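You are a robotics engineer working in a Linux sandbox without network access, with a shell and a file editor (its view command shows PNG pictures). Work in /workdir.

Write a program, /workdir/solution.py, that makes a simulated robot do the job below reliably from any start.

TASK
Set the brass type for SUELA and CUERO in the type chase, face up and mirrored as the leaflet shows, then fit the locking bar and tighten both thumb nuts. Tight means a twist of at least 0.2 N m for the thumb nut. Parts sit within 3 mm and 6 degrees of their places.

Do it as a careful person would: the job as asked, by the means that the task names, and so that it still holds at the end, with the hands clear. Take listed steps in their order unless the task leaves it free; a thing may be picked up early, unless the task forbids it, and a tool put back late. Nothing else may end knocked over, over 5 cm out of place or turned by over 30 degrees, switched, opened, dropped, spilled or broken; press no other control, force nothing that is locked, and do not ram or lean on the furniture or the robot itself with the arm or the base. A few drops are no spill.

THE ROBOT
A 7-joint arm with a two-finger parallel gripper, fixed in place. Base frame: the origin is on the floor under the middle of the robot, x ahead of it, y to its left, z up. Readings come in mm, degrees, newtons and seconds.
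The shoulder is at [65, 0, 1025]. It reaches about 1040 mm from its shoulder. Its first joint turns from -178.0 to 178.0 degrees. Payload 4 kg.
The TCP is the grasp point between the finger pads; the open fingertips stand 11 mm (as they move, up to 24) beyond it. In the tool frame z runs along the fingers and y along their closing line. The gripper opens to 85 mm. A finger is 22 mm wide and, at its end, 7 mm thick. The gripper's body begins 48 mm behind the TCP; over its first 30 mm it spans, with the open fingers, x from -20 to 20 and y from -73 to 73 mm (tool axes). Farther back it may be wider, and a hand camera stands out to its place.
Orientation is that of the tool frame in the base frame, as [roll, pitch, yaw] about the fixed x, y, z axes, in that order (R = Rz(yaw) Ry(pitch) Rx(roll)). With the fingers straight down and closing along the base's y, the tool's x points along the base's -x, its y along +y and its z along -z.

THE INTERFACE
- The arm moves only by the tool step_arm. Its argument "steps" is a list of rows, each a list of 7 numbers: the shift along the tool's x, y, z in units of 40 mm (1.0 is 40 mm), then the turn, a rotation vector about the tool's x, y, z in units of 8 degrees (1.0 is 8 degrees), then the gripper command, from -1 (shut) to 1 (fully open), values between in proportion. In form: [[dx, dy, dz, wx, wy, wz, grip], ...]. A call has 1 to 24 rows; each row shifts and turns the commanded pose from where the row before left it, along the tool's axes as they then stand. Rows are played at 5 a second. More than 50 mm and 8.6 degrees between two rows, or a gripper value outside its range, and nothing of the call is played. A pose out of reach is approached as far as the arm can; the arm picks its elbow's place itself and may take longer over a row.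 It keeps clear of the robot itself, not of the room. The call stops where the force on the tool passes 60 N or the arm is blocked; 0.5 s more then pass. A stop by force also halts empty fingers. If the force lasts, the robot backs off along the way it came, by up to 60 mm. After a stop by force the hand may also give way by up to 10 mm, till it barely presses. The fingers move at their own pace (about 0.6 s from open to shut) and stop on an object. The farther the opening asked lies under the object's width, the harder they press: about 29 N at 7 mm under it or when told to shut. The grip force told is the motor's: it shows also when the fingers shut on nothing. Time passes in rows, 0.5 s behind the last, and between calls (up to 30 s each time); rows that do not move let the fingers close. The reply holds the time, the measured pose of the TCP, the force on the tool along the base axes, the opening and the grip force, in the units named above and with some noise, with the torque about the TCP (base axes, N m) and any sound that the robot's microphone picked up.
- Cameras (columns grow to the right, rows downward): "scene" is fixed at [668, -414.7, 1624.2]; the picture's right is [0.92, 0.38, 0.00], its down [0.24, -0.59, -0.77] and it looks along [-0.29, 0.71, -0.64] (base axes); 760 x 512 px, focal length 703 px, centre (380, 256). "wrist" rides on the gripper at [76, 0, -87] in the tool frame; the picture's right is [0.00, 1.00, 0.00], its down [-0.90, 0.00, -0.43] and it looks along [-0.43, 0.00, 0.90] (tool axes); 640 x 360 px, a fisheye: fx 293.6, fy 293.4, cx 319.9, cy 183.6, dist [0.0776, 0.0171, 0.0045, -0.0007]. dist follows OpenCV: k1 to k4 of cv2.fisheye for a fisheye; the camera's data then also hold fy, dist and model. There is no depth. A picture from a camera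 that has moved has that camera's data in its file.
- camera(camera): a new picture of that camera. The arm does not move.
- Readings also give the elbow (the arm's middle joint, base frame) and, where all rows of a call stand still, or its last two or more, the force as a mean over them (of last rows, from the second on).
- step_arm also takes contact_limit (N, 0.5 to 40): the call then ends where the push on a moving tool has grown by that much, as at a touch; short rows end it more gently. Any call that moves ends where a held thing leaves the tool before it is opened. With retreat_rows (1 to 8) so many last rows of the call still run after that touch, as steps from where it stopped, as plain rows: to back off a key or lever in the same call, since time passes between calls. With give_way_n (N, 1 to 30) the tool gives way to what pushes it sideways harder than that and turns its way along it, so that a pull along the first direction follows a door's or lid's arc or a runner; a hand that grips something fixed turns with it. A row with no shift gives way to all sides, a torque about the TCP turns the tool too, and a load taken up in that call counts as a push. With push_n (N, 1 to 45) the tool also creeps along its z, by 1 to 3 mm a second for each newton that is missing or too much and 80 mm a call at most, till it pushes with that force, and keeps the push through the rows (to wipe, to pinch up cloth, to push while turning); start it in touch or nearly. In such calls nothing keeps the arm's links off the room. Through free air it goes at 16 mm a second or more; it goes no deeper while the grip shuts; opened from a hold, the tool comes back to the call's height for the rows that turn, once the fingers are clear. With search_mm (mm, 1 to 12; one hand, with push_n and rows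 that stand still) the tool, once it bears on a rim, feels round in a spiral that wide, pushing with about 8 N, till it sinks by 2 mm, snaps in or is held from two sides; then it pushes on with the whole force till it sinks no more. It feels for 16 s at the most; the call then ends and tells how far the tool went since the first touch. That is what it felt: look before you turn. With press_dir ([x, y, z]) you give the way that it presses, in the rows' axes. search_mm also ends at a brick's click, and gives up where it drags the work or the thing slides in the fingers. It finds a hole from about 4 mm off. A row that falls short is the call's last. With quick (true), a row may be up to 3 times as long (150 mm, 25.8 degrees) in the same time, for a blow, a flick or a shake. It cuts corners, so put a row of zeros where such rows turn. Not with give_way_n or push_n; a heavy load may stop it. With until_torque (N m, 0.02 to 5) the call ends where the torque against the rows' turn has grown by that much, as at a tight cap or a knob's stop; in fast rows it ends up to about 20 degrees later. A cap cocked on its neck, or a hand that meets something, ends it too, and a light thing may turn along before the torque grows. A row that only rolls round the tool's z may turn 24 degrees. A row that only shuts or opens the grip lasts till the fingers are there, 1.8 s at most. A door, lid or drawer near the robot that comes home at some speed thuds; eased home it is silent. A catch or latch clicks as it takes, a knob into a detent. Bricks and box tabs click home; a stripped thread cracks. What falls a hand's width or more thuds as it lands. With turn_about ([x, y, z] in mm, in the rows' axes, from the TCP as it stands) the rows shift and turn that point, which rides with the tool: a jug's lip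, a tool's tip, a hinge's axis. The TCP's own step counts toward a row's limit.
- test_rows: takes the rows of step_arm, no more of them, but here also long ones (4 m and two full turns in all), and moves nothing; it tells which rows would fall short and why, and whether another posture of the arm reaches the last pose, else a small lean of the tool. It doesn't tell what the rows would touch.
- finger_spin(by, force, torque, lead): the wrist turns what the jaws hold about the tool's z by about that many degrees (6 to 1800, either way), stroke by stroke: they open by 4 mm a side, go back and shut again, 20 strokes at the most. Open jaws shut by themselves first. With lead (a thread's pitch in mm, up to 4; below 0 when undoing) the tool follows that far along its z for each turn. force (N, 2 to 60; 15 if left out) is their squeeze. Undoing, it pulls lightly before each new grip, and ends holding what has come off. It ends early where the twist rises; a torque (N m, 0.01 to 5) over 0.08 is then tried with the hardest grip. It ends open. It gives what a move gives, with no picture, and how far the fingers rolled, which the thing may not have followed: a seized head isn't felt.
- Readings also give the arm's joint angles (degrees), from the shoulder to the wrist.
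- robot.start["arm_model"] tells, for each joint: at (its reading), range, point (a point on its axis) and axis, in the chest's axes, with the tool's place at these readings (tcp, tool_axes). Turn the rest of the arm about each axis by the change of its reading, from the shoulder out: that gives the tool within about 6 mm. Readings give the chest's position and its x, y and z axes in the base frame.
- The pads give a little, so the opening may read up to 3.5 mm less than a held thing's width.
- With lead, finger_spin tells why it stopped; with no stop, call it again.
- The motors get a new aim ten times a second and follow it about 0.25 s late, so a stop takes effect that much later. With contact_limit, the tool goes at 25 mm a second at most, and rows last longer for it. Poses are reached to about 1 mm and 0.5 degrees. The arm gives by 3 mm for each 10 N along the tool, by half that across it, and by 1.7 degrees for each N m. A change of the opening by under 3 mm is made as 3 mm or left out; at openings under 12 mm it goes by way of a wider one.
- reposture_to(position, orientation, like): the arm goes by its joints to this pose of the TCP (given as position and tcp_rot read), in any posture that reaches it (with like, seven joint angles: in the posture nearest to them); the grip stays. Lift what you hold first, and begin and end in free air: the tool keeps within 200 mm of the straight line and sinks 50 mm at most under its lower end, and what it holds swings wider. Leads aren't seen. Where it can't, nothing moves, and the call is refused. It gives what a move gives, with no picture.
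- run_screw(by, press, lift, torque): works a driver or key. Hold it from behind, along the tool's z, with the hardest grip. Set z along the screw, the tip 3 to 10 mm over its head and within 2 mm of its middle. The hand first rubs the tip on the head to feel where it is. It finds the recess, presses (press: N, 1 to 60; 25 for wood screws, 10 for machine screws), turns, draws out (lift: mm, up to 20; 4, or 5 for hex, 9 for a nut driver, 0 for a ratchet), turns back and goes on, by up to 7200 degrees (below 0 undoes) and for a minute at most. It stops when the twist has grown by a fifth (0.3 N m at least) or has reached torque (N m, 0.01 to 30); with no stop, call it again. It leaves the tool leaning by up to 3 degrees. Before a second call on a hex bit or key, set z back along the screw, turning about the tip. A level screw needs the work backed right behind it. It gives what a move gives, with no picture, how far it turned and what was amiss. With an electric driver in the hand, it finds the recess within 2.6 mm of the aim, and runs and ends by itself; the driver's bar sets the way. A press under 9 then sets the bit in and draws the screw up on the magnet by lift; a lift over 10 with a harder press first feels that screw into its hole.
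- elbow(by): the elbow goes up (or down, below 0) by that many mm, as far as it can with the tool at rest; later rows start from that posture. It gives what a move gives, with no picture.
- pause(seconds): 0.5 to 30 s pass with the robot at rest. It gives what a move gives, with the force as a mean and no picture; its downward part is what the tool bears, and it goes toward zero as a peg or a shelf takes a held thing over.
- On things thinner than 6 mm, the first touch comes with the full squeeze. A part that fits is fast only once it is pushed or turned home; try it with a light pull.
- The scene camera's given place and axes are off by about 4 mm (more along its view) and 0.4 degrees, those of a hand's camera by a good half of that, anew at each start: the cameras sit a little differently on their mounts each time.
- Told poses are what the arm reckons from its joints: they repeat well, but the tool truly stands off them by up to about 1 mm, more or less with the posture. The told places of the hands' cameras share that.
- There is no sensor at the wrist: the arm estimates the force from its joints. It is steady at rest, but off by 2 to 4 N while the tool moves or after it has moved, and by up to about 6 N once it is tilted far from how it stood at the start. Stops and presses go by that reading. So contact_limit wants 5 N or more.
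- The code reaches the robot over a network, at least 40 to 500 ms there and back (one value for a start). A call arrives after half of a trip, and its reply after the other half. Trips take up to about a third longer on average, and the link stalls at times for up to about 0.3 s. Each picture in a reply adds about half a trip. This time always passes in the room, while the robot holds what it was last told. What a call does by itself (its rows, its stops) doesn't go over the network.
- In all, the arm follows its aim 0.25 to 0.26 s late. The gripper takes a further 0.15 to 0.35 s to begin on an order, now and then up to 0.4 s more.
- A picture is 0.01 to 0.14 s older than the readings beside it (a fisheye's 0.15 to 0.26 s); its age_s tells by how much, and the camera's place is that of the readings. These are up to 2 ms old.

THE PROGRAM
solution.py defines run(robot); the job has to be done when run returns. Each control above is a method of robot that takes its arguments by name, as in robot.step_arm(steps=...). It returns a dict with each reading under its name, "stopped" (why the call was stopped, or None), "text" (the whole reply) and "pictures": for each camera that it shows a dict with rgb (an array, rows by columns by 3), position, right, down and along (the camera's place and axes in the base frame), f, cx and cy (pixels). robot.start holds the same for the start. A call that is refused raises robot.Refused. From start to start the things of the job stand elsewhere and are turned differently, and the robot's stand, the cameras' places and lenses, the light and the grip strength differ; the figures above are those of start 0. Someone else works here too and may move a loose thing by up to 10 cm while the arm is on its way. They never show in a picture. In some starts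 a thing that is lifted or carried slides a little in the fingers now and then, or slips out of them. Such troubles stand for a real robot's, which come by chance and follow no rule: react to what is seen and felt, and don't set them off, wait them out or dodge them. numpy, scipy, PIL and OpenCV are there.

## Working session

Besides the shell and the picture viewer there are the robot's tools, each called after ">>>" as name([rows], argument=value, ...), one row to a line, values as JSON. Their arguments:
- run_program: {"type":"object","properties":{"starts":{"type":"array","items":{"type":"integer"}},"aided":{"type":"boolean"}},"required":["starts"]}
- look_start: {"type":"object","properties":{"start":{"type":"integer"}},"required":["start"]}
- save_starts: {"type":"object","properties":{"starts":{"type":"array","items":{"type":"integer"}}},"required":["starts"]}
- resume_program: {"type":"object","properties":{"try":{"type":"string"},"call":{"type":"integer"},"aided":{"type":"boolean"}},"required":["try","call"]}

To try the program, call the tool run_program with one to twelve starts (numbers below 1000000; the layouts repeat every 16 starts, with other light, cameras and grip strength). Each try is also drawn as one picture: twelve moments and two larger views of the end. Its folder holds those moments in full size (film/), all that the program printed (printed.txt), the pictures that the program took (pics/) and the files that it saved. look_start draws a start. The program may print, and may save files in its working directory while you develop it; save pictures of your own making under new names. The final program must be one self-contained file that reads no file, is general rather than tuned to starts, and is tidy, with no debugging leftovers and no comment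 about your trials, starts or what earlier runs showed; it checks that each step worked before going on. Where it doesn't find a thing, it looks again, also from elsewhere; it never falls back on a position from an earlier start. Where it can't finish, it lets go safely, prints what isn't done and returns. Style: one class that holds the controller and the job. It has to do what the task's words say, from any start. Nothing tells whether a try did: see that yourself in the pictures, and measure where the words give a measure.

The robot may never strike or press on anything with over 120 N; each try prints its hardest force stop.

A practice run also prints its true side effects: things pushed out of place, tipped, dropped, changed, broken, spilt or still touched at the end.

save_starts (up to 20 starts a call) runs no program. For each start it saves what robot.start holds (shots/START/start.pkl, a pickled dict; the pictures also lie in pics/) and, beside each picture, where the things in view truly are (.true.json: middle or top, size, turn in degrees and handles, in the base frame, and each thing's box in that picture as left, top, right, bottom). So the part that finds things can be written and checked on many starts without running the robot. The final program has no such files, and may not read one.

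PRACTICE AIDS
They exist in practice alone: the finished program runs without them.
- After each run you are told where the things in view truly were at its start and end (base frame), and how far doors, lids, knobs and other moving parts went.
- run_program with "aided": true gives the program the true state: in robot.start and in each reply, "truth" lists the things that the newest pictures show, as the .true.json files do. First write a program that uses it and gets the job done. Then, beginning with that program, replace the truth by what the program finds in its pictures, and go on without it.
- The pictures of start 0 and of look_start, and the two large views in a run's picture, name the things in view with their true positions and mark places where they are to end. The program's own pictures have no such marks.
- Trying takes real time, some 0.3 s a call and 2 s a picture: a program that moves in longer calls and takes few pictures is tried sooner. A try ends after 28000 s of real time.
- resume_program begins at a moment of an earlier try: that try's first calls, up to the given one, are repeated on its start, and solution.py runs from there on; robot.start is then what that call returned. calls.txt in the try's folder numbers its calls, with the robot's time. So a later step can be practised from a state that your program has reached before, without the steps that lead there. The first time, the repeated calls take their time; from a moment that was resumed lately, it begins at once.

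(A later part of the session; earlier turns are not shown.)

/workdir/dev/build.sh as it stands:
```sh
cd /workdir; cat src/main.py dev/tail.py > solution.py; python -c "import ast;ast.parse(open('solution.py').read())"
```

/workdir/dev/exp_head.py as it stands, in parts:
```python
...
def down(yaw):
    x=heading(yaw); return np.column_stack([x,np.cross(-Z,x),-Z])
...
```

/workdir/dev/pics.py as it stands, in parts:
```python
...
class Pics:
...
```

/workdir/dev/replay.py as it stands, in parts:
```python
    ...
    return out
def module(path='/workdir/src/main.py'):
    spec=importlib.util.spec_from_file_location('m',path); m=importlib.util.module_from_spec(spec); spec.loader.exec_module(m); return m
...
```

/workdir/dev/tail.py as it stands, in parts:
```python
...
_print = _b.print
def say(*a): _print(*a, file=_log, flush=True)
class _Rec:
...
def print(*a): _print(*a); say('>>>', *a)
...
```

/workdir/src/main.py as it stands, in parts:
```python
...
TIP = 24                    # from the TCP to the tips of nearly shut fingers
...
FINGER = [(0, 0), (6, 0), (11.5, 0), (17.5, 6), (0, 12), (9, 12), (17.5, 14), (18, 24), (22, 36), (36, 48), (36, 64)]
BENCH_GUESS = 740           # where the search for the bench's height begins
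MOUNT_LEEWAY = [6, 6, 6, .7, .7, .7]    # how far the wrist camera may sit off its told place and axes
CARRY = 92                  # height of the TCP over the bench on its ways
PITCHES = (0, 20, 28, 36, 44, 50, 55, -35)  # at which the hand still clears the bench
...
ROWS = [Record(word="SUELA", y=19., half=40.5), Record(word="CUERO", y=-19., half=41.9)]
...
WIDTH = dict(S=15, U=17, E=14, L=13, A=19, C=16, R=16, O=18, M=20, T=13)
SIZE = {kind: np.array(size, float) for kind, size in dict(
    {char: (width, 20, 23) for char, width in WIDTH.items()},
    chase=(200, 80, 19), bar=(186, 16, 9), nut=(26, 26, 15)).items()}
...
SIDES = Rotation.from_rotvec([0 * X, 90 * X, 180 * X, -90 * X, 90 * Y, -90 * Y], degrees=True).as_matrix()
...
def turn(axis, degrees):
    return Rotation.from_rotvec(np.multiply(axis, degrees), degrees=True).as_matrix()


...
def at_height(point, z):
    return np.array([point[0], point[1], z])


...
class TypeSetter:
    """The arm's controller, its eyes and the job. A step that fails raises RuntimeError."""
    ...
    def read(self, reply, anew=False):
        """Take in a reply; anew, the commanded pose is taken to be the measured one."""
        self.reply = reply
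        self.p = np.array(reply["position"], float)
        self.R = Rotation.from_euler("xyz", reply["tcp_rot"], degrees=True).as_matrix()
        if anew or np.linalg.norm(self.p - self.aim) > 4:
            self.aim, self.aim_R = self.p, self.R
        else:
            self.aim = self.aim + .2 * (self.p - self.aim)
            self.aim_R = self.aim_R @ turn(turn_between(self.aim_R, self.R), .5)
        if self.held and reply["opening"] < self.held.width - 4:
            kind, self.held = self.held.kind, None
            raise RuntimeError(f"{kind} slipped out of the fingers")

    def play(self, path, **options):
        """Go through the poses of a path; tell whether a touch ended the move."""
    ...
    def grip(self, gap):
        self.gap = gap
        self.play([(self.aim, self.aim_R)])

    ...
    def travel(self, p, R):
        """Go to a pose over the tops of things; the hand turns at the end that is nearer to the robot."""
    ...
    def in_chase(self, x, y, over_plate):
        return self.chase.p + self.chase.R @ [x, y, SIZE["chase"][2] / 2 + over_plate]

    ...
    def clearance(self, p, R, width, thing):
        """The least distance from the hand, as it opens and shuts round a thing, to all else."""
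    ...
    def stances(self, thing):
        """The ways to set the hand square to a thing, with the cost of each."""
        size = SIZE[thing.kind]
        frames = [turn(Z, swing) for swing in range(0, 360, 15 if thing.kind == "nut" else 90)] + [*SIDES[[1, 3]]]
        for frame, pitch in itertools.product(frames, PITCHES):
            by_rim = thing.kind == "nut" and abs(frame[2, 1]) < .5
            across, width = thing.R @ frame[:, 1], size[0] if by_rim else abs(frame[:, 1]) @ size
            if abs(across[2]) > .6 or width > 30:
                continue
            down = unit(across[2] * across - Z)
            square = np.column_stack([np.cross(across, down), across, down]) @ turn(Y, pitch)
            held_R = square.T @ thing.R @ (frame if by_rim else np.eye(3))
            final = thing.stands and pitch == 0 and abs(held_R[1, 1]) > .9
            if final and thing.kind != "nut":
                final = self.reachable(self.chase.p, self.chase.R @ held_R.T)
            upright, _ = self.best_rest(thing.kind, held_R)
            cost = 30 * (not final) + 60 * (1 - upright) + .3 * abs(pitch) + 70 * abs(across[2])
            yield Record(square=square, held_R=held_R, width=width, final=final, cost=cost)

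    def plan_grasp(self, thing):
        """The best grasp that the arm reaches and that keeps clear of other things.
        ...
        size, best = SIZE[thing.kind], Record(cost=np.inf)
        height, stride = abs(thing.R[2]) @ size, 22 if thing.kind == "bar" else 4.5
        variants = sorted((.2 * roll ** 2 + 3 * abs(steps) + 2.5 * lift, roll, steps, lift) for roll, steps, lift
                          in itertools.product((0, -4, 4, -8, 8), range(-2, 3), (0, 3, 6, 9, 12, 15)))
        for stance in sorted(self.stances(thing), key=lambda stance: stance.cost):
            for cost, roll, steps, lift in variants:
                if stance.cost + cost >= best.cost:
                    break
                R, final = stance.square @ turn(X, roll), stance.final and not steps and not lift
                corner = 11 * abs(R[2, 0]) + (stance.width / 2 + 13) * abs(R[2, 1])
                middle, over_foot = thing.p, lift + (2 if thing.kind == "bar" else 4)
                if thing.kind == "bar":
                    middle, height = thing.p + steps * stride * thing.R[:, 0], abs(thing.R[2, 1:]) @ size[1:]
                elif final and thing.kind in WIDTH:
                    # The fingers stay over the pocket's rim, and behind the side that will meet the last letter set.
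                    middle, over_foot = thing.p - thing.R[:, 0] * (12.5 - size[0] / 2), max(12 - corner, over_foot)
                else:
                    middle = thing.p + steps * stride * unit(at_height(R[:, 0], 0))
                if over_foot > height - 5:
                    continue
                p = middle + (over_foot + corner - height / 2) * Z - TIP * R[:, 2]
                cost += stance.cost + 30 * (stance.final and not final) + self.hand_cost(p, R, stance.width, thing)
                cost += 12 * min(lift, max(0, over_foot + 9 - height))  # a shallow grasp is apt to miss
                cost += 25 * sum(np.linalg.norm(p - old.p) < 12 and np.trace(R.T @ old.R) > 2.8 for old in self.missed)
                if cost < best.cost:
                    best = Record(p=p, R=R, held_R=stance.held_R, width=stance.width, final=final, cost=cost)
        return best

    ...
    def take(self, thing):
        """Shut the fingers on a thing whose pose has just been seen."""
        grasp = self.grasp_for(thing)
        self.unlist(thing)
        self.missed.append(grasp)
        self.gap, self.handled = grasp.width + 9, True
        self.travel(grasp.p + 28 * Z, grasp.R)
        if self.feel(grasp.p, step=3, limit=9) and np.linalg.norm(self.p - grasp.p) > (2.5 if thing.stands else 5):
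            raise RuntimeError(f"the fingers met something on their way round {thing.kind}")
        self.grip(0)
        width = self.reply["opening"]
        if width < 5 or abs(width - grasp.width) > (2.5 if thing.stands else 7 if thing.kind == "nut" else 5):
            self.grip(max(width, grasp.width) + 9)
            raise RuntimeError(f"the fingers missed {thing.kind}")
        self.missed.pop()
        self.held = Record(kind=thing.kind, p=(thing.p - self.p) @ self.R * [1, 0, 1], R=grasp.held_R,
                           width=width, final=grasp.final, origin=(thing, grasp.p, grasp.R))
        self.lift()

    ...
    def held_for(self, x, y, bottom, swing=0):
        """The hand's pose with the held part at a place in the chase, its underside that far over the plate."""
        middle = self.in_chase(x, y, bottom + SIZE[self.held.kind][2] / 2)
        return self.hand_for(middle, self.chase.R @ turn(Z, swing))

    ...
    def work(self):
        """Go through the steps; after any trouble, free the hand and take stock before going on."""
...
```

View /tmp/v.png

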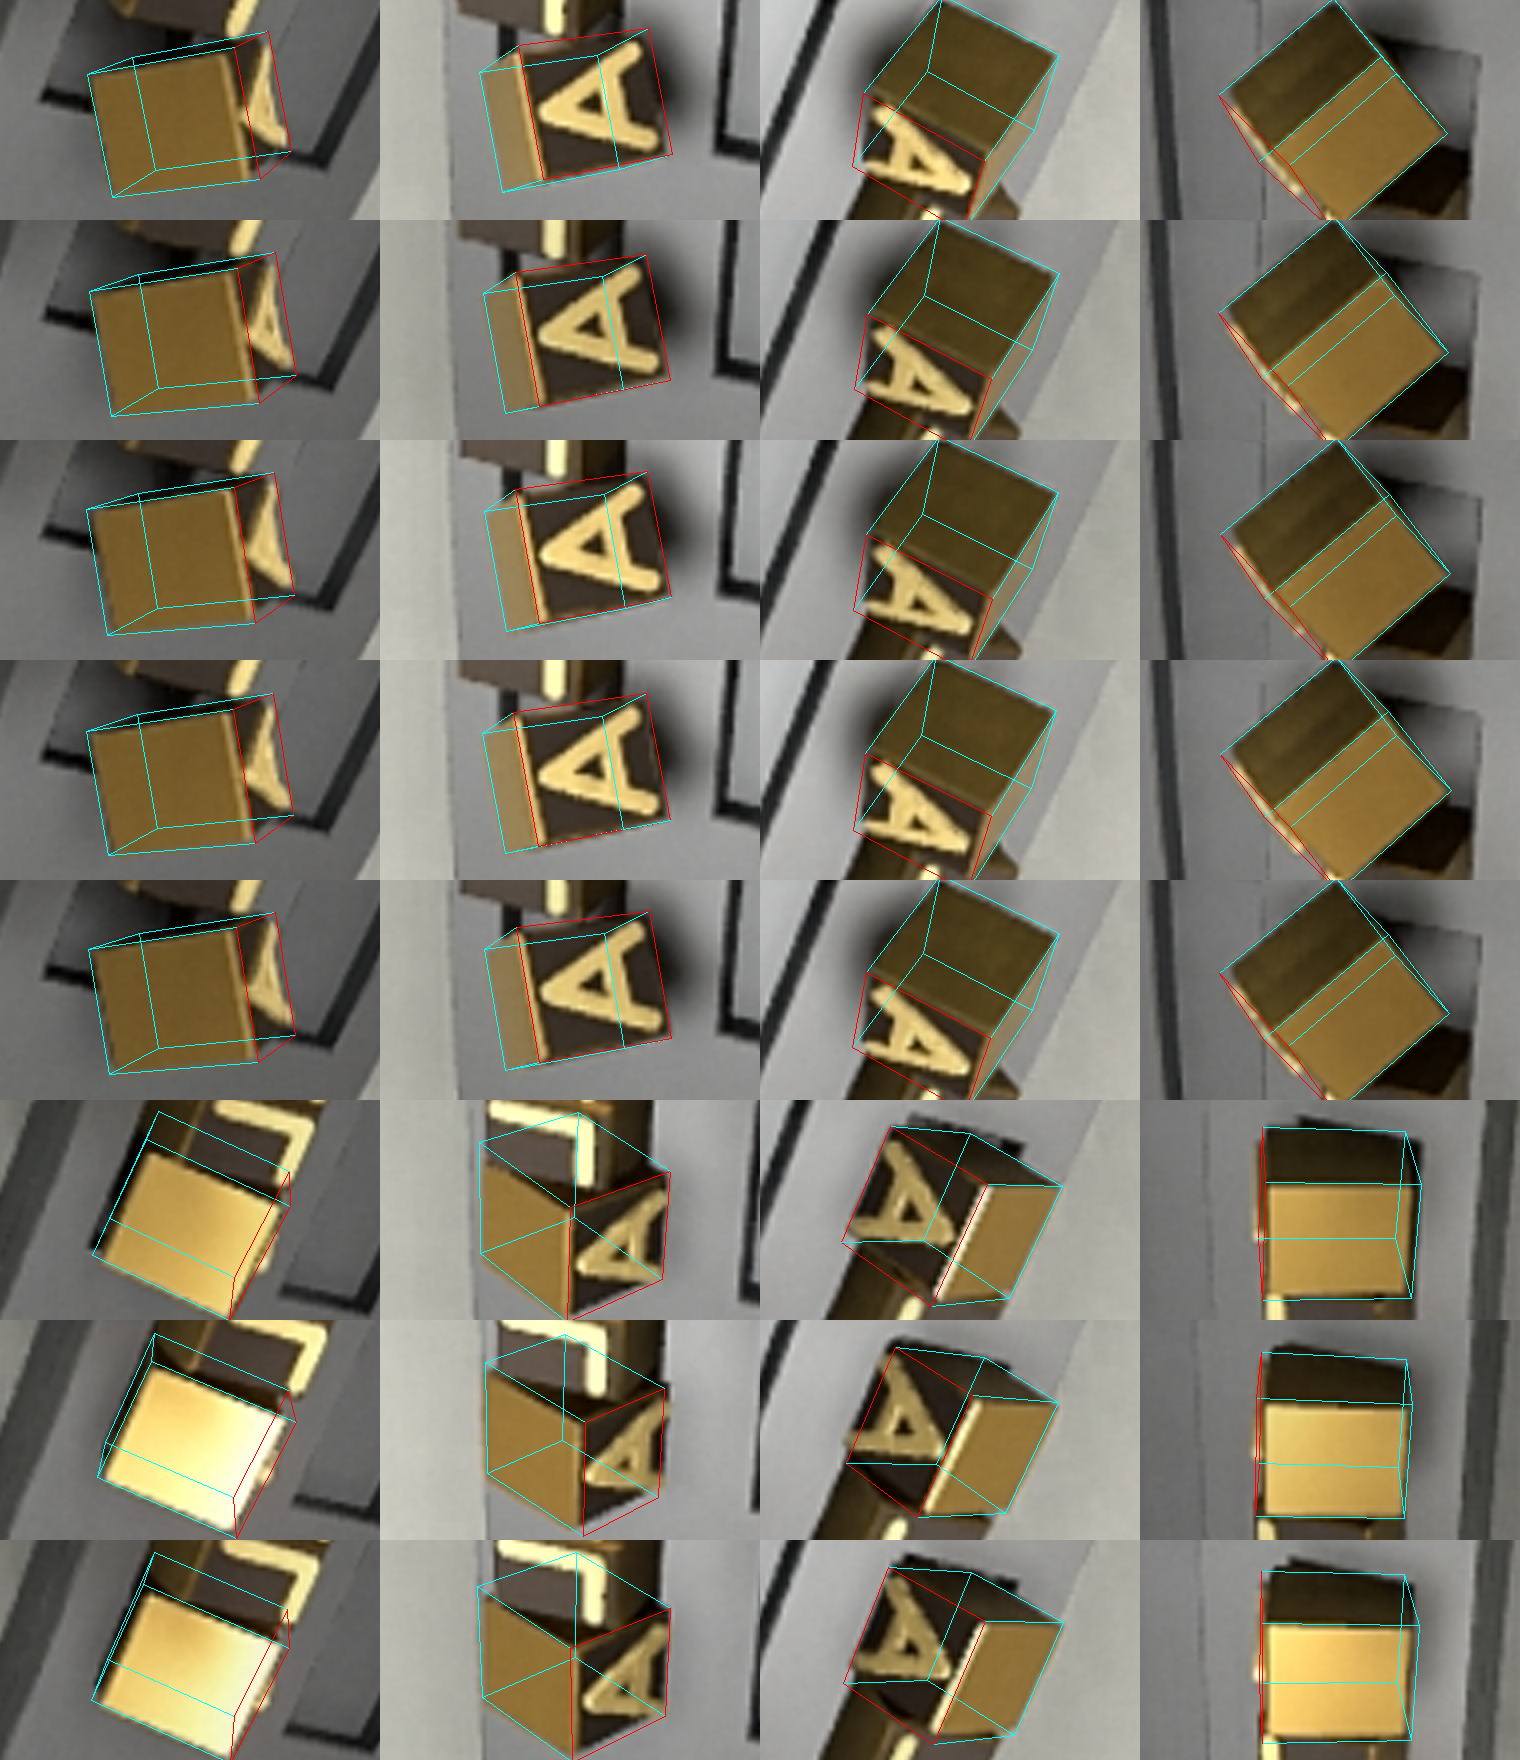

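```bash
cd /workdir; tail -22 runs/039_start300/calls.txt; cat dev/exp_drop.py; cat dev/drops.py | head -60; cat dev/exams.py | head -50; ls runs | cut -c1-3 | uniq -c | tr '\n' ' '; du -sh runs; df -h /workdir | tail -1
```

```text
480 1035.6 s pause
481 1035.7 s camera
482 1037.3 s step_arm
483 1038.5 s pause
484 1038.6 s camera
485 1039.5 s step_arm
486 1048.7 s reposture_to
487 1049.5 s step_arm
488 1050.6 s pause
489 1050.8 s camera
490 1052.6 s step_arm
491 1053.7 s pause
492 1053.9 s camera
493 1058.3 s step_arm
494 1064.3 s reposture_to
495 1065.9 s step_arm
496 1066.8 s step_arm
497 1069.4 s step_arm
498 1070.7 s step_arm
499 1071.7 s step_arm
500 1073.2 s step_arm
501 1074.6 s step_arm

def run(robot):
    T = TypeSetter(_Rec(robot)); rng = np.random.default_rng(int(abs(T.p[0] * 10 + T.reply['joint angles'][0] * 77)))
    T.find_chase(); T.calibrate()
    known = {}
    def things():
        T.look('scene'); return T.robot.truth
    for row, chars in zip(ROWS, ('SU', 'C')):
        for c in chars:
            try: T.attempt(T.set_letter, row, c)
            except RuntimeError as e: say('x', e)
    meta = dict(mount=T.mount, level=T.level, chase=T.chase, fitted=T.fitted, drops=[], white=T.white)
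    done = []
    order = list('ELAUERO') + ['nut', 'M', 'nut', 'T', 'bar', 'nut', 'bar', 'nut', 'bar']
    for kind in order:
        try:
            T.gap = 85; T.travel(T.within_reach(T.in_chase(0, 0, 200)), T.along_rows(T.chase.p)[0]); T.look(); tr = T.robot.truth
            tr = tr + [t for t in things() if not any(np.linalg.norm(np.subtract(t['centre'], u['centre'])) < 3 for u in tr)]
            T.loose = [Record(kind=_kind(t), p=np.array(t['centre'], float) - [0, 0, .4], R=turn(Z, t['yaw']), score=1, t=t) for t in tr if _kind(t)]
            c = [t for t in T.loose if t.kind == kind and t.t['tilt'] in (0, 180) and abs(t.p[2] - T.level - SIZE[kind][2] / 2) < 2]
            if not c: continue
            T.pick(c[rng.integers(len(c))]); T.rise()
            if not T.held.final: T.park(); T.pick(T.loose[-1]); T.rise()
            over = rng.random() < .6
            goal = T.in_chase(rng.uniform(-45, 45), rng.choice([-19, 19]), 0) if over else T.in_chase(rng.uniform(-200, 200), rng.uniform(-90, 90), 0)
            goal = T.within_reach(at_height(goal, T.level + CARRY))
            d = unit(goal - T.aim); T.glide(goal - 20 * d, hand_axes(bearing(T.aim_R[:, 0]))); w = T.held.width; T.held = None; T.gap = w + 12
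            v = rng.choice([2, 8, 15])
            T.play([(T.aim + d * v * k, T.aim_R @ turn(Z, k * 3)) for k in range(1, 5)]); drop = T.p
            T.gap = 85; T.glide(T.aim + 110 * Z); T.look(); first = T.robot.n
            new = [t for t in T.robot.truth if _kind(t) == kind and not any(np.linalg.norm(np.subtract(t['centre'], u['centre'])) < 3 for u in tr)]
            if not new: say('lost', kind); continue
            t = new[0]; spot = np.array(t['centre']) + np.r_[rng.normal(0, 4, 2), 0]; idx = []
            for flip in sorted((-90, 90), key=lambda f: abs(f + 180 * 0 - T.wrist(T.aim, T.aim_R)[1])):
                R = hand_axes(bearing(spot - SHOULDER) + flip)
                for side in (-85, 85):
                    T.travel(T.within_reach(at_height(spot + R[:, 1] * side, T.level + CARRY)), R); T.look(); idx.append(T.robot.n)
            say('DROP', kind, 'over' if over else 'bench', v, t, np.round((t['centre'] - T.chase.p) @ T.chase.R))
            T.check_chase(T.look()); meta['drops'].append(dict(kind=kind, truth=t, spot=spot, views=idx, first=first, chase=T.chase))
            _pk.dump(meta, open('meta.pkl', 'wb'))
        except (RuntimeError, robot.Refused) as e:
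            say('x', kind, e); T.held = None; T.grip(40); T.rise()
import sys; sys.path.insert(0,'/workdir/dev')
from replay import *
import copy, os
def cases(m, runs=('015_start4','015_start5','015_start8','015_start10')):
    for run in runs:
        cache=f'/tmp/{run}.pkl'
        meta=pickle.load(open(f'/workdir/runs/{run}/meta.pkl','rb'))
        if not os.path.exists(cache):
            calls=load(run); keep={i for d in meta['drops'] for i in d['views']+[d['first']]}
            for i,c in enumerate(calls):
                if i not in keep: c[2].pop('pictures',None)
            pickle.dump(calls,open(cache,'wb'))
        calls=pickle.load(open(cache,'rb'))
        for k,d in enumerate(meta['drops']):
            c0,state,_=pickle.load(open(f'/tmp/sv_{run}.pkl','rb')); calls[0]=c0[0]; T=m.TypeSetter(Fake(calls)); T.__dict__.update(state); T.fitted=meta['fitted']
            d=m.Record(**d); d.name=f"{run[9:]}.{k}{d.kind}"; d.high=view_at(T,calls,d.first); d.all=calls[d.first][2]['truth']; d.views=[view_at(T,calls,i) for i in d.views]; d.c=np.array(d.truth['centre'])
            yield T,d
def crop(T,v,p,half=32,zoom=3):
    c=T.project(v,np.array(p,float)); M=np.array([[zoom,0,zoom*(half-c[0])],[0,zoom,zoom*(half-c[1])]],float)
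    return np.uint8(np.clip(cv2.warpAffine(v.rgb,M,(2*half*zoom,)*2,flags=cv2.INTER_CUBIC),0,255)).copy(),M
import sys; sys.path.insert(0,'/workdir/dev')
from state import *
import re
def collect(runs):
    m=module(); out=[]
    for run in runs:
        T,c=state(run,m); L=open(f'/workdir/runs/{run}/log.txt').read().split('\n')
        for l in L:
            if ' examine ' not in l: continue
            n=int(l.split()[0]); js=cams(c,0,n)[-4:]
            spot=np.mean([c[j-1][2]['position'] for j in js],0); spot[2]=T.level+10
            if sum(np.linalg.norm(spot-o['spot'])<6 and o['run']==run and (o['said']=='None')==(l.split()[3]=='None') for o in out)>=2: continue
            tr={}
            for j in cams(c,0,n)[-8:]:
                for t in c[j][2].get('truth',[]):
                    if kind(t): tr[(t['name'],tuple(np.round(np.array(t['centre'])/3)))]=t
            out.append(dict(run=run,n=n,said=l.split()[3][:4],spot=spot,truth=list(tr.values()),idx=js))
        del c
    pickle.dump(out,open('/tmp/exams.pkl','wb')); print(len(out))
if __name__=='__main__': collect(sys.argv[1:])
      1 002       1 003       1 004       1 005       3 006       1 007       1 008       1 009       1 010       1 011       4 012       8 013       3 014       4 015       1 016       1 017       2 018       1 019       3 020       4 021       1 022       1 023       1 024       3 025       6 026       6 027       8 028       8 029       8 030       3 031       8 032       8 033       2 037       2 038       8 039 5.2G	runs
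/dev/vda        252G  7.3G   74G   9% /
```

```bash
cd /workdir; python3 - <<'E'
s=open('src/main.py').read()
def rep(a,b):
    global s
    assert s.count(a)==1,(s.count(a),a); s=s.replace(a,b)
rep('''BENCH_GUESS = 740 ''','''# Points between the pads, 2 mm apart each way along them and in three layers across the grip.
PADS = np.array(list(itertools.product(range(-10, 11, 2), (-.3, 0, .3), range(TIP - 19, TIP, 2))))
BENCH_GUESS = 740 ''')
rep('''        if self.held and reply["opening"] < self.held.width - 4:''','''        if self.held and reply["opening"] < (self.held.width - 4 if self.held.final else 5):''')
rep('''        """The ways to set the hand square to a thing, with the cost of each."""''','''        """The ways to set the hand square to a thing or, if that lies tilted, upright over it; each with its cost."""''')
rep('''            yield Record(square=square, held_R=held_R, width=width, final=final, cost=cost)
''','''            yield Record(R=square, down=down, held_R=held_R, width=width, final=final, cost=cost)
        for R in map(hand_axes, range(0, 360, 15) if abs(thing.R[2]).max() < .98 else ()):
            width = abs(R[:, 1] @ thing.R) @ size
            if width < 34:
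                yield Record(R=R, down=-Z, held_R=R.T @ thing.R, width=width, final=False, cost=40 + 2.5 * width)
''')
rep('''                R, final = stance.square @ turn(X, roll),''','''                R, final = stance.R @ turn(X, roll),''')
rep('''                if over_foot > height - 5:
                    continue
                p = middle + (over_foot + corner - height / 2) * Z - TIP * R[:, 2]
''','''                p = middle + (over_foot + corner - height / 2) * stance.down / stance.down[2] - TIP * R[:, 2]
                between = (p + (PADS * [1, stance.width, 1]) @ R.T - thing.p) @ thing.R
                area = (abs(between) < size / 2).all(1).sum() * 4 / 3
                if over_foot > height - 5 or area < 25:
                    continue
''')
rep('''                cost += 12 * min(lift, max(0, over_foot + 9 - height))  # a shallow grasp is apt to miss
''','''                # A shallow grasp is apt to miss.
                cost += 12 * min(lift, max(0, over_foot + 9 - height)) + 1.5 * max(0, AREA - area)
''')
rep('''best = Record(p=p, R=R, held_R=stance.held_R, width=stance.width, final=final, cost=cost)''','''best = Record(**vars(stance) | dict(p=p, R=R, final=final, cost=cost, area=area))''')
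rep('''        self.travel(grasp.p + 28 * Z, grasp.R)''','''        self.travel(grasp.p - 28 * grasp.down, grasp.R)''')
rep('''        if width < 5 or abs(width - grasp.width) > (2.5 if thing.stands else 7 if thing.kind == "nut" else 5):''',
'''        least, most = (grasp.width - 2.5, grasp.width + 2.5) if thing.stands else (7, grasp.width + 6)
        if not least < width < most:''')
rep('''CARRY = 92 ''','''AREA = 70
CARRY = 92 ''')
open('src/main.py','w').write(s)
E
cat > /tmp/b.py <<'E'
import sys,time; sys.path.insert(0,'/workdir/dev')
from pics import *
m=module(); P=Pics('039_start300',m); T=P.T
m0=module('/workdir/dev/main_v039.py'); T0=Pics('039_start300',m0).T
rng=np.random.default_rng(1)
for kind in ('L','E','C','A','nut','bar'):
  for side in range(6):
    if kind=='nut' and side>2 or kind=='bar' and side>1: continue
    out=[]
    for k in range(5):
        R=m.turn(m.Z,rng.uniform(0,360))@m.SIDES[side]; p=m.at_height(T.in_chase(rng.uniform(130,200)*rng.choice([-1,1]),rng.uniform(-90,0),0),T.level+abs(R[2])@m.SIZE[kind]/2)
        th=m.Record(kind=kind,p=p,R=R,stands=side==0)
        a=T.plan_grasp(th); b=T0.plan_grasp(th)
        if a.cost==np.inf or b.cost==np.inf: out.append((a.cost,b.cost)); continue
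        same=np.allclose(a.p,b.p) and np.allclose(a.R,b.R)
        ob=(abs((b.p+(m.PADS*[1,b.width,1])@b.R.T-p)@R)<m.SIZE[kind]/2).all(1).sum()*4/3
        out.append(f"{'=' if same else '*'}{ob:.0f}>{a.area:.0f} p{np.degrees(np.arccos(-a.R[2,2])):.0f}")
    print(kind,side,out)
row=m.ROWS[0]; x=row.half
for ch in 'SUEL':
    x-=m.WIDTH[ch]/2; T.fitted.append(m.Record(kind=ch,row=row,packed=x,p=np.array([x,row.y,14.]))); x-=m.WIDTH[ch]/2
C=T.chase.R
for p,R in (([-31.98,11.03,13.23],[[0.8, 0.41, -0.43], [0.02, 0.71, 0.7], [0.59, -0.57, 0.56]]),([-28.21,18.35,7.48],[[0.01, -0.48, -0.88], [1.0, -0.04, 0.03], [-0.05, -0.88, 0.48]])):
    th=m.Record(kind='A',p=T.in_chase(*p),R=C@Rotation.from_matrix(np.array(R).T).as_matrix(),stands=False); T.missed=[]
    for k in range(5):
        t=time.time(); g=T.plan_grasp(th); T.missed.append(g)
        print('    tip',(g.p+24*g.R[:,2]-T.in_chase(0,0,0))@C,'y',C.T@g.R[:,1],'z',C.T@g.R[:,2],'w %.1f'%g.width,'area %.0f cost %.0f clear %.1f t%.1f'%(g.area,g.cost,T.clearance(g.p,g.R,g.width,th),time.time()-t))
E
python3 /tmp/b.py
```

```text
L 0 ['=144>144 p0', '=120>120 p0', '=120>120 p0', '=120>120 p0', '=120>120 p0']
L 1 ['=208>208 p35', '=167>167 p36', '=208>208 p35', '=208>208 p35', '=208>208 p35']
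L 2 ['=164>164 p35', '=232>232 p35', '=232>232 p35', '=232>232 p35', '=164>164 p35']
L 3 ['=208>208 p35', '=244>244 p35', '=224>224 p0', '=208>208 p35', '=208>208 p35']
L 4 ['=156>156 p0', '=165>165 p0', '=76>76 p35', '=76>76 p35', '=76>76 p35']
L 5 ['=76>76 p35', '=187>187 p0', '=76>76 p35', '=76>76 p35', '=76>76 p35']
E 0 ['=120>120 p0', '=120>120 p0', '=120>120 p0', '=120>120 p0', '=120>120 p0']
E 1 ['=208>208 p35', '=208>208 p35', '=352>352 p0', '=224>224 p0', '=224>224 p0']
E 2 ['=232>232 p35', '=172>172 p35', '=172>172 p35', '=172>172 p35', '=232>232 p35']
E 3 ['=208>208 p35', '=208>208 p35', '=224>224 p0', '=208>208 p35', '=208>208 p35']
E 4 ['=92>92 p35', '=180>180 p0', '=200>200 p0', '=92>92 p35', '=180>180 p0']
E 5 ['=92>92 p35', '=92>92 p35', '=57>57 p36', '=220>220 p0', '=92>92 p35']
C 0 ['=140>140 p0', '=140>140 p0', '=140>140 p0', '=140>140 p0', '=140>140 p0']
C 1 ['=237>237 p0', '=208>208 p35', '=267>267 p0', '=264>264 p0', '=208>208 p35']
C 2 ['=196>196 p35', '=232>232 p35', '=196>196 p35', '=196>196 p35', '=196>196 p35']
C 3 ['=185>185 p35', '=140>140 p35', '=208>208 p35', '=260>260 p0', '=208>208 p35']
C 4 ['=128>128 p35', '=93>93 p36', '=128>128 p35', '=115>115 p35', '=264>264 p0']
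C 5 ['=128>128 p35', '=128>128 p35', '=81>81 p36', '=128>128 p35', '=232>232 p0']
A 0 ['=180>180 p0', '=180>180 p0', '=180>180 p0', '=180>180 p0', '=180>180 p0']
A 1 ['=185>185 p35', '=208>208 p35', '=208>208 p35', '=208>208 p35', '=208>208 p35']
A 2 ['=232>232 p35', '=232>232 p35', '=232>232 p35', '=224>224 p35', '=224>224 p35']
A 3 ['=288>288 p0', '=208>208 p35', '=288>288 p0', '=208>208 p35', '=208>208 p35']
A 4 ['=192>192 p35', '=303>303 p0', '=192>192 p35', '=192>192 p35', '=192>192 p35']
A 5 ['=192>192 p35', '=192>192 p35', '=192>192 p35', '=285>285 p0', '=283>283 p0']
nut 0 ['=220>220 p0', '=220>220 p0', '=220>220 p0', '=264>264 p0', '=220>220 p0']
nut 1 ['=216>216 p35', '=216>216 p35', '*68>112 p42', '*105>105 p56', '=216>216 p35']
nut 2 ['=115>115 p35', '=115>115 p35', '=115>115 p35', '=120>120 p35', '=120>120 p35']
bar 0 ['=132>132 p0', '=176>176 p0', '=176>176 p0', '=132>132 p0', '=132>132 p0']
bar 1 ['=308>308 p0', '=308>308 p0', '=308>308 p0', '=308>308 p0', '=308>308 p0']
    tip [-31.98  11.03   5.6 ] y [ 0.5  -0.87  0.  ] z [ 0. -0. -1.] w 31.3 area 271 cost 133 clear 5.6 t0.4
    tip [-31.98  11.03   5.6 ] y [-0.5   0.87  0.  ] z [-0.  0. -1.] w 31.3 area 271 cost 135 clear 5.6 t0.4
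    tip [-31.99  17.16  18.16] y [ 0.64 -0.58  0.51] z [ 0.58 -0.08 -0.81] w 23.0 area 76 cost 149 clear 3.4 t0.6
    tip [-39.77   6.52  13.6 ] y [ 0.5  -0.86  0.07] z [ 0.03 -0.06 -1.  ] w 31.3 area 93 cost 158 clear 10.5 t0.6
    tip [-31.98  11.03  18.28] y [-0.7  -0.7  -0.14] z [ 0.1   0.1  -0.99] w 26.9 area 73 cost 158 clear 4.2 t0.6
    tip [-28.46  13.86  13.09] y [ 0.98 -0.12  0.14] z [ 0.19  0.58 -0.8 ] w 20.0 area 71 cost 130 clear 0.2 t0.2
    tip [-28.21  18.35   3.33] y [ 0. -1.  0.] z [ 0. -0. -1.] w 30.1 area 241 cost 130 clear 3.3 t0.4
    tip [-28.21  18.35   3.33] y [-0.  1.  0.] z [-0.  0. -1.] w 30.1 area 241 cost 132 clear 3.3 t0.4
    tip [-28.46  13.86  13.09] y [ 0.98 -0.12  0.14] z [ 0.19  0.58 -0.8 ] w 20.0 area 71 cost 155 clear 0.2 t0.6
    tip [-28.21  18.35   3.33] y [ 0. -1.  0.] z [ 0. -0. -1.] w 30.1 area 241 cost 155 clear 3.3 t0.6
```

```bash
cd /workdir; sed -i 's/cost=40 + 2.5 \* width/cost=25 + 2.5 * width/' src/main.py
cat > dev/exp_fall.py <<'E'

_hover = TypeSetter.hover
def _hover_drop(T, x, y, swing=0):
    key = len(T.fitted)
    if key not in T._dropped and key >= 1 and T._rng.random() < .8:
        T._dropped.add(key); rng = T._rng
        p, R = T.held_for(x + rng.normal(0, 7), y + rng.normal(0, 7), 34, swing)
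        d = turn(Z, rng.uniform(0, 360)) @ X; v = rng.choice([0, 2, 5, 9])
        T.travel(p - 2 * v * d, R @ turn(Z, rng.uniform(-40, 40)))
        kind, w = T.held.kind, T.held.width; T.held = None; T.gap = w + 12
        T.play([(T.aim + d * v * k, T.aim_R @ turn(Z, k * 2)) for k in range(1, 5)])
        raise RuntimeError(f'TESTDROP {kind}')
    return _hover(T, x, y, swing)
TypeSetter.hover = _hover_drop
def _tighten(T, nut): nut.tight = True
TypeSetter.tighten = _tighten
_gf = TypeSetter.grasp_for
def _grasp_for(T, thing):
    g = _gf(T, thing)
    if not thing.stands:
        C = T.chase.R
        say(f"   grasp {thing.kind} at {(thing.p - T.in_chase(0, 0, 0)) @ C} ups {thing.R[2]} tip {(g.p + 24 * g.R[:, 2] - T.in_chase(0, 0, 0)) @ C} y {C.T @ g.R[:, 1]} z {C.T @ g.R[:, 2]} w {g.width:.1f} area {g.area:.0f} cost {g.cost:.0f} clear {T.clearance(g.p, g.R, g.width, thing):.1f}")
    return g
TypeSetter.grasp_for = _grasp_for
def print(*a): _print(*a); say('>>>', *a, _T[0].reply['position'], _T[0].reply['opening'], _T[0].reply['force'])
_T = []
def run(robot):
    T = TypeSetter(_Rec(robot)); _T.append(T)
    T._dropped = set(); T._rng = np.random.default_rng(int(robot.start['pictures']['wrist']['rgb'].sum()))
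    T.work()
E
sh dev/build.sh; cat dev/exp_fall.py >> solution.py
```

```text
(no output)
```

>>> run_program(starts=[12,3,6,9], aided=true)

```text
start 12: the program ran to its end; ended at 9045 s after 4931 calls; force stops 0; side effects: none; picture: runs/040_start12/film.png
truly, at the start (base frame, mm): letter s type middle [442.0, 310.0, 752.0], turned -123.0 degrees; letter u type middle [293.0, 567.0, 752.0], turned -52.0 degrees; letter e type middle [363.0, 264.0, 752.0], turned -75.0 degrees; letter l type middle [324.0, 650.0, 752.0], turned -22.0 degrees; letter a type middle [244.0, 530.0, 752.0], turned -173.0 degrees; letter c type middle [163.0, 477.0, 752.0], turned -63.0 degrees; letter u type middle [502.0, 392.0, 752.0], turned -179.0 degrees; letter e type middle [178.0, 600.0, 752.0], turned 41.0 degrees; letter r type middle [709.0, 325.0, 752.0], turned -48.0 degrees; letter o type middle [130.0, 553.0, 752.0], turned -110.0 degrees; locking bar middle [536.0, 448.0, 744.0], turned -46.0 degrees; thumb nut middle [286.0, 705.0, 747.0], turned -102.0 degrees; thumb nut middle [647.0, 356.0, 747.0], turned -111.0 degrees; type chase middle [362.0, 447.0, 760.0], turned -45.0 degrees; letter m type middle [276.0, 615.0, 752.0], turned -51.0 degrees; letter t type middle [488.0, 233.0, 752.0], turned -35.0 degrees
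truly, at the end (base frame, mm): letter s type middle [429.0, 467.0, 764.0], turned -46.0 degrees; letter u type middle [418.0, 479.0, 764.0], turned -46.0 degrees; letter e type middle [406.0, 490.0, 764.0], turned -45.0 degrees; letter l type middle [396.0, 500.0, 764.0], turned -45.0 degrees; letter a type middle [385.0, 512.0, 764.0], turned -43.0 degrees; letter c type middle [403.0, 440.0, 764.0], turned -45.0 degrees; letter u type middle [391.0, 452.0, 764.0], turned -45.0 degrees; letter e type middle [380.0, 463.0, 764.0], turned -45.0 degrees; letter r type middle [370.0, 474.0, 764.0], turned -45.0 degrees; letter o type middle [356.0, 487.0, 764.0], turned -45.0 degrees; locking bar middle [365.0, 494.0, 783.0], turned -60.0 degrees; thumb nut middle [286.0, 705.0, 747.0], turned -102.0 degrees; thumb nut middle [647.0, 356.0, 747.0], turned -111.0 degrees; type chase middle [362.0, 447.0, 760.0], turned -45.0 degrees; letter m type middle [276.0, 615.0, 752.0], turned -51.0 degrees; leaflet middle [539.0, 665.0, 873.0], turned -45.0 degrees
Trouble: TESTDROP U
Trouble: U slipped out of the fingers
Trouble: TESTDROP E
Trouble: L slipped out of the fingers
Trouble: TESTDROP L
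Trouble: A slipped out of the fingers
Trouble: TESTDROP C
Trouble: U is not where it was seen
Trouble: TESTDROP E
Trouble: TESTDROP R
Trouble: TESTDROP O
Trouble: O slipped out of the fingers
Trouble: TESTDROP bar
Trouble: not found: U, E, C, R, O, bar
Trouble: not found: U, E, C, R, O, bar
Trouble: not found: U, E, C, R, O, bar
Trouble: not found: U, E, C, R, O, bar
Trouble: not found: U, E, C, R, O, bar
Trouble: not found: U, E, C, R, O, bar
Trouble: not found: U, E, C, R, O, bar
Trouble: not found: U, E, C, R, O, bar
Not done: C of CUERO, U of CUERO, E of CUERO, R of CUERO, O of CUERO, the locking bar, a thumb nut, a thumb nut

start 3: the program ran to its end; ended at 4778 s after 2595 calls; force stops 0; side effects: none; picture: runs/040_start3/film.png
truly, at the start (base frame, mm): letter s type middle [511.0, 130.0, 752.0], turned 129.0 degrees; letter u type middle [287.0, 255.0, 752.0], turned -89.0 degrees; letter e type middle [559.0, 246.0, 752.0], turned -44.0 degrees; letter l type middle [423.0, 470.0, 752.0], turned -146.0 degrees; letter a type middle [667.0, 329.0, 752.0], turned 24.0 degrees; letter c type middle [388.0, 490.0, 752.0], turned -155.0 degrees; letter u type middle [796.0, 230.0, 752.0], turned 105.0 degrees; letter e type middle [221.0, 370.0, 752.0], turned 119.0 degrees; letter r type middle [391.0, 157.0, 752.0], turned 85.0 degrees; letter o type middle [277.0, 390.0, 752.0], turned 116.0 degrees; locking bar middle [548.0, 427.0, 744.0], turned -26.0 degrees; thumb nut middle [302.0, 438.0, 747.0], turned 7.0 degrees; thumb nut middle [594.0, 148.0, 747.0], turned -16.0 degrees; letter m type middle [346.0, 474.0, 752.0], turned -51.0 degrees; type chase middle [433.0, 306.0, 760.0], turned -45.0 degrees; leaflet middle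 [634.0, 569.0, 873.0], turned -44.0 degrees
truly, at the end (base frame, mm): letter s type middle [500.0, 327.0, 764.0], turned -45.0 degrees; letter u type middle [489.0, 338.0, 764.0], turned -45.0 degrees; letter e type middle [477.0, 349.0, 764.0], turned -45.0 degrees; letter l type middle [467.0, 359.0, 764.0], turned -45.0 degrees; letter a type middle [456.0, 371.0, 764.0], turned -45.0 degrees; letter c type middle [473.0, 299.0, 764.0], turned -45.0 degrees; letter u type middle [461.0, 310.0, 764.0], turned -45.0 degrees; letter e type middle [450.0, 321.0, 764.0], turned -45.0 degrees; letter r type middle [440.0, 332.0, 764.0], turned -45.0 degrees; letter o type middle [428.0, 344.0, 764.0], turned 136.0 degrees; locking bar middle [478.0, 323.0, 777.0], turned -40.0 degrees; thumb nut middle [302.0, 438.0, 747.0], turned 7.0 degrees; thumb nut middle [594.0, 148.0, 747.0], turned -16.0 degrees; type chase middle [433.0, 306.0, 760.0], turned -45.0 degrees; letter m type middle [346.0, 474.0, 752.0], turned -51.0 degrees; leaflet middle [634.0, 569.0, 873.0], turned -44.0 degrees
Trouble: TESTDROP E
Trouble: TESTDROP A
Trouble: TESTDROP C
Trouble: TESTDROP E
Trouble: TESTDROP R
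Trouble: TESTDROP O
Trouble: TESTDROP bar
Trouble: not found: bar
Trouble: not found: bar
Trouble: not found: bar
Trouble: not found: bar
Trouble: not found: bar
Trouble: not found: bar
Trouble: not found: bar
Trouble: not found: bar
Not done: the locking bar, a thumb nut, a thumb nut

start 6: the program ran to its end; ended at 4727 s after 2219 calls; force stops 0; side effects: none; picture: runs/040_start6/film.png
truly, at the start (base frame, mm): letter s type middle [288.0, 322.0, 752.0], turned -16.0 degrees; letter u type middle [499.0, 531.0, 752.0], turned 88.0 degrees; letter e type middle [325.0, 270.0, 752.0], turned 38.0 degrees; letter l type middle [237.0, 569.0, 752.0], turned 88.0 degrees; letter a type middle [449.0, 329.0, 752.0], turned -55.0 degrees; letter c type middle [184.0, 567.0, 752.0], turned 79.0 degrees; letter u type middle [580.0, 321.0, 752.0], turned -98.0 degrees; letter e type middle [217.0, 668.0, 752.0], turned 114.0 degrees; letter r type middle [546.0, 395.0, 752.0], turned 70.0 degrees; letter o type middle [352.0, 632.0, 752.0], turned 158.0 degrees; locking bar middle [443.0, 525.0, 744.0], turned -44.0 degrees; thumb nut middle [174.0, 478.0, 747.0], turned 25.0 degrees; thumb nut middle [429.0, 263.0, 747.0], turned -114.0 degrees; letter t type middle [488.0, 233.0, 752.0], turned -35.0 degrees; heel lift middle [617.0, 91.0, 744.0], turned -115.0 degrees; heel lift middle [619.0, 206.0, 744.0], turned -10.0 degrees
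truly, at the end (base frame, mm): letter s type middle [433.0, 472.0, 764.0], turned 134.0 degrees; letter u type middle [395.0, 457.0, 764.0], turned -46.0 degrees; letter e type middle [384.0, 468.0, 764.0], turned -45.0 degrees; letter l type middle [401.0, 505.0, 764.0], turned -46.0 degrees; letter a type middle [390.0, 516.0, 764.0], turned -46.0 degrees; letter c type middle [406.0, 444.0, 764.0], turned -46.0 degrees; letter u type middle [422.0, 483.0, 764.0], turned -46.0 degrees; letter e type middle [411.0, 495.0, 764.0], turned -46.0 degrees; letter r type middle [393.0, 488.0, 780.0], turned -43.0 degrees; letter o type middle [352.0, 632.0, 752.0], turned 158.0 degrees; locking bar middle [443.0, 525.0, 744.0], turned -44.0 degrees; thumb nut middle [174.0, 478.0, 747.0], turned 25.0 degrees; thumb nut middle [429.0, 263.0, 747.0], turned -114.0 degrees; type chase middle [366.0, 452.0, 760.0], turned -45.0 degrees; letter m type middle [276.0, 615.0, 752.0], turned -51.0 degrees; leaflet middle [592.0, 645.0, 873.0], turned -48.0 degrees
Trouble: TESTDROP U
Trouble: TESTDROP E
Trouble: TESTDROP L
Trouble: TESTDROP A
Trouble: TESTDROP C
Trouble: C slipped out of the fingers
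Trouble: TESTDROP U
Trouble: TESTDROP E
Trouble: the fingers missed L
Trouble: the fingers missed L
Trouble: TESTDROP R
Trouble: not found: R
Trouble: not found: R
Trouble: not found: R
Trouble: not found: R
Trouble: not found: R
Trouble: not found: R
Trouble: not found: R
Trouble: not found: R
Not done: R of CUERO, O of CUERO, the locking bar, a thumb nut, a thumb nut

start 9: the program ran to its end; ended at 8942 s after 4847 calls; force stops 0; side effects: none; picture: runs/040_start9/film.png
truly, at the start (base frame, mm): letter s type middle [540.0, 159.0, 752.0], turned 177.0 degrees; letter u type middle [218.0, 327.0, 752.0], turned 81.0 degrees; letter e type middle [561.0, 274.0, 752.0], turned 139.0 degrees; letter l type middle [303.0, 623.0, 752.0], turned -155.0 degrees; letter a type middle [609.0, 348.0, 752.0], turned -1.0 degrees; letter c type middle [175.0, 438.0, 752.0], turned 59.0 degrees; letter u type middle [464.0, 242.0, 752.0], turned 9.0 degrees; letter e type middle [388.0, 514.0, 752.0], turned -10.0 degrees; letter r type middle [730.0, 350.0, 752.0], turned -92.0 degrees; letter o type middle [195.0, 487.0, 752.0], turned -126.0 degrees; locking bar middle [456.0, 512.0, 744.0], turned -41.0 degrees; thumb nut middle [130.0, 490.0, 747.0], turned -101.0 degrees; thumb nut middle [554.0, 368.0, 747.0], turned 89.0 degrees; type chase middle [362.0, 377.0, 760.0], turned -45.0 degrees; letter m type middle [276.0, 545.0, 752.0], turned -51.0 degrees; letter t type middle [488.0, 163.0, 752.0], turned -35.0 degrees
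truly, at the end (base frame, mm): letter s type middle [429.0, 397.0, 764.0], turned -45.0 degrees; letter u type middle [391.0, 381.0, 764.0], turned -45.0 degrees; letter e type middle [407.0, 419.0, 764.0], turned -45.0 degrees; letter l type middle [397.0, 429.0, 764.0], turned -44.0 degrees; letter a type middle [385.0, 441.0, 764.0], turned -45.0 degrees; letter c type middle [402.0, 369.0, 764.0], turned -45.0 degrees; letter u type middle [418.0, 408.0, 764.0], turned -45.0 degrees; letter e type middle [380.0, 392.0, 764.0], turned -45.0 degrees; letter r type middle [369.0, 403.0, 764.0], turned -45.0 degrees; letter o type middle [356.0, 416.0, 764.0], turned -45.0 degrees; locking bar middle [371.0, 413.0, 783.0], turned -49.0 degrees; thumb nut middle [130.0, 490.0, 747.0], turned -101.0 degrees; thumb nut middle [554.0, 368.0, 747.0], turned 89.0 degrees; type chase middle [362.0, 377.0, 760.0], turned -45.0 degrees; letter m type middle [276.0, 545.0, 752.0], turned -51.0 degrees; leaflet middle [584.0, 585.0, 873.0], turned -46.0 degrees
Trouble: TESTDROP U
Trouble: TESTDROP E
Trouble: TESTDROP L
Trouble: TESTDROP A
Trouble: TESTDROP C
Trouble: TESTDROP U
Trouble: TESTDROP E
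Trouble: stopped in row 1: the held thing left the tool; the commanded pose is now the measured one
Trouble: the fingers missed L
Trouble: the fingers met something on their way round L
Trouble: TESTDROP R
Trouble: TESTDROP O
Trouble: TESTDROP bar
Trouble: not found: U, E, C, R, O, bar
Trouble: not found: U, E, C, R, O, bar
Trouble: not found: U, E, C, R, O, bar
Trouble: not found: U, E, C, R, O, bar
Trouble: not found: U, E, C, R, O, bar
Trouble: not found: U, E, C, R, O, bar
Trouble: not found: U, E, C, R, O, bar
Trouble: not found: U, E, C, R, O, bar
Not done: C of CUERO, U of CUERO, E of CUERO, R of CUERO, O of CUERO, the locking bar, a thumb nut, a thumb nut
```

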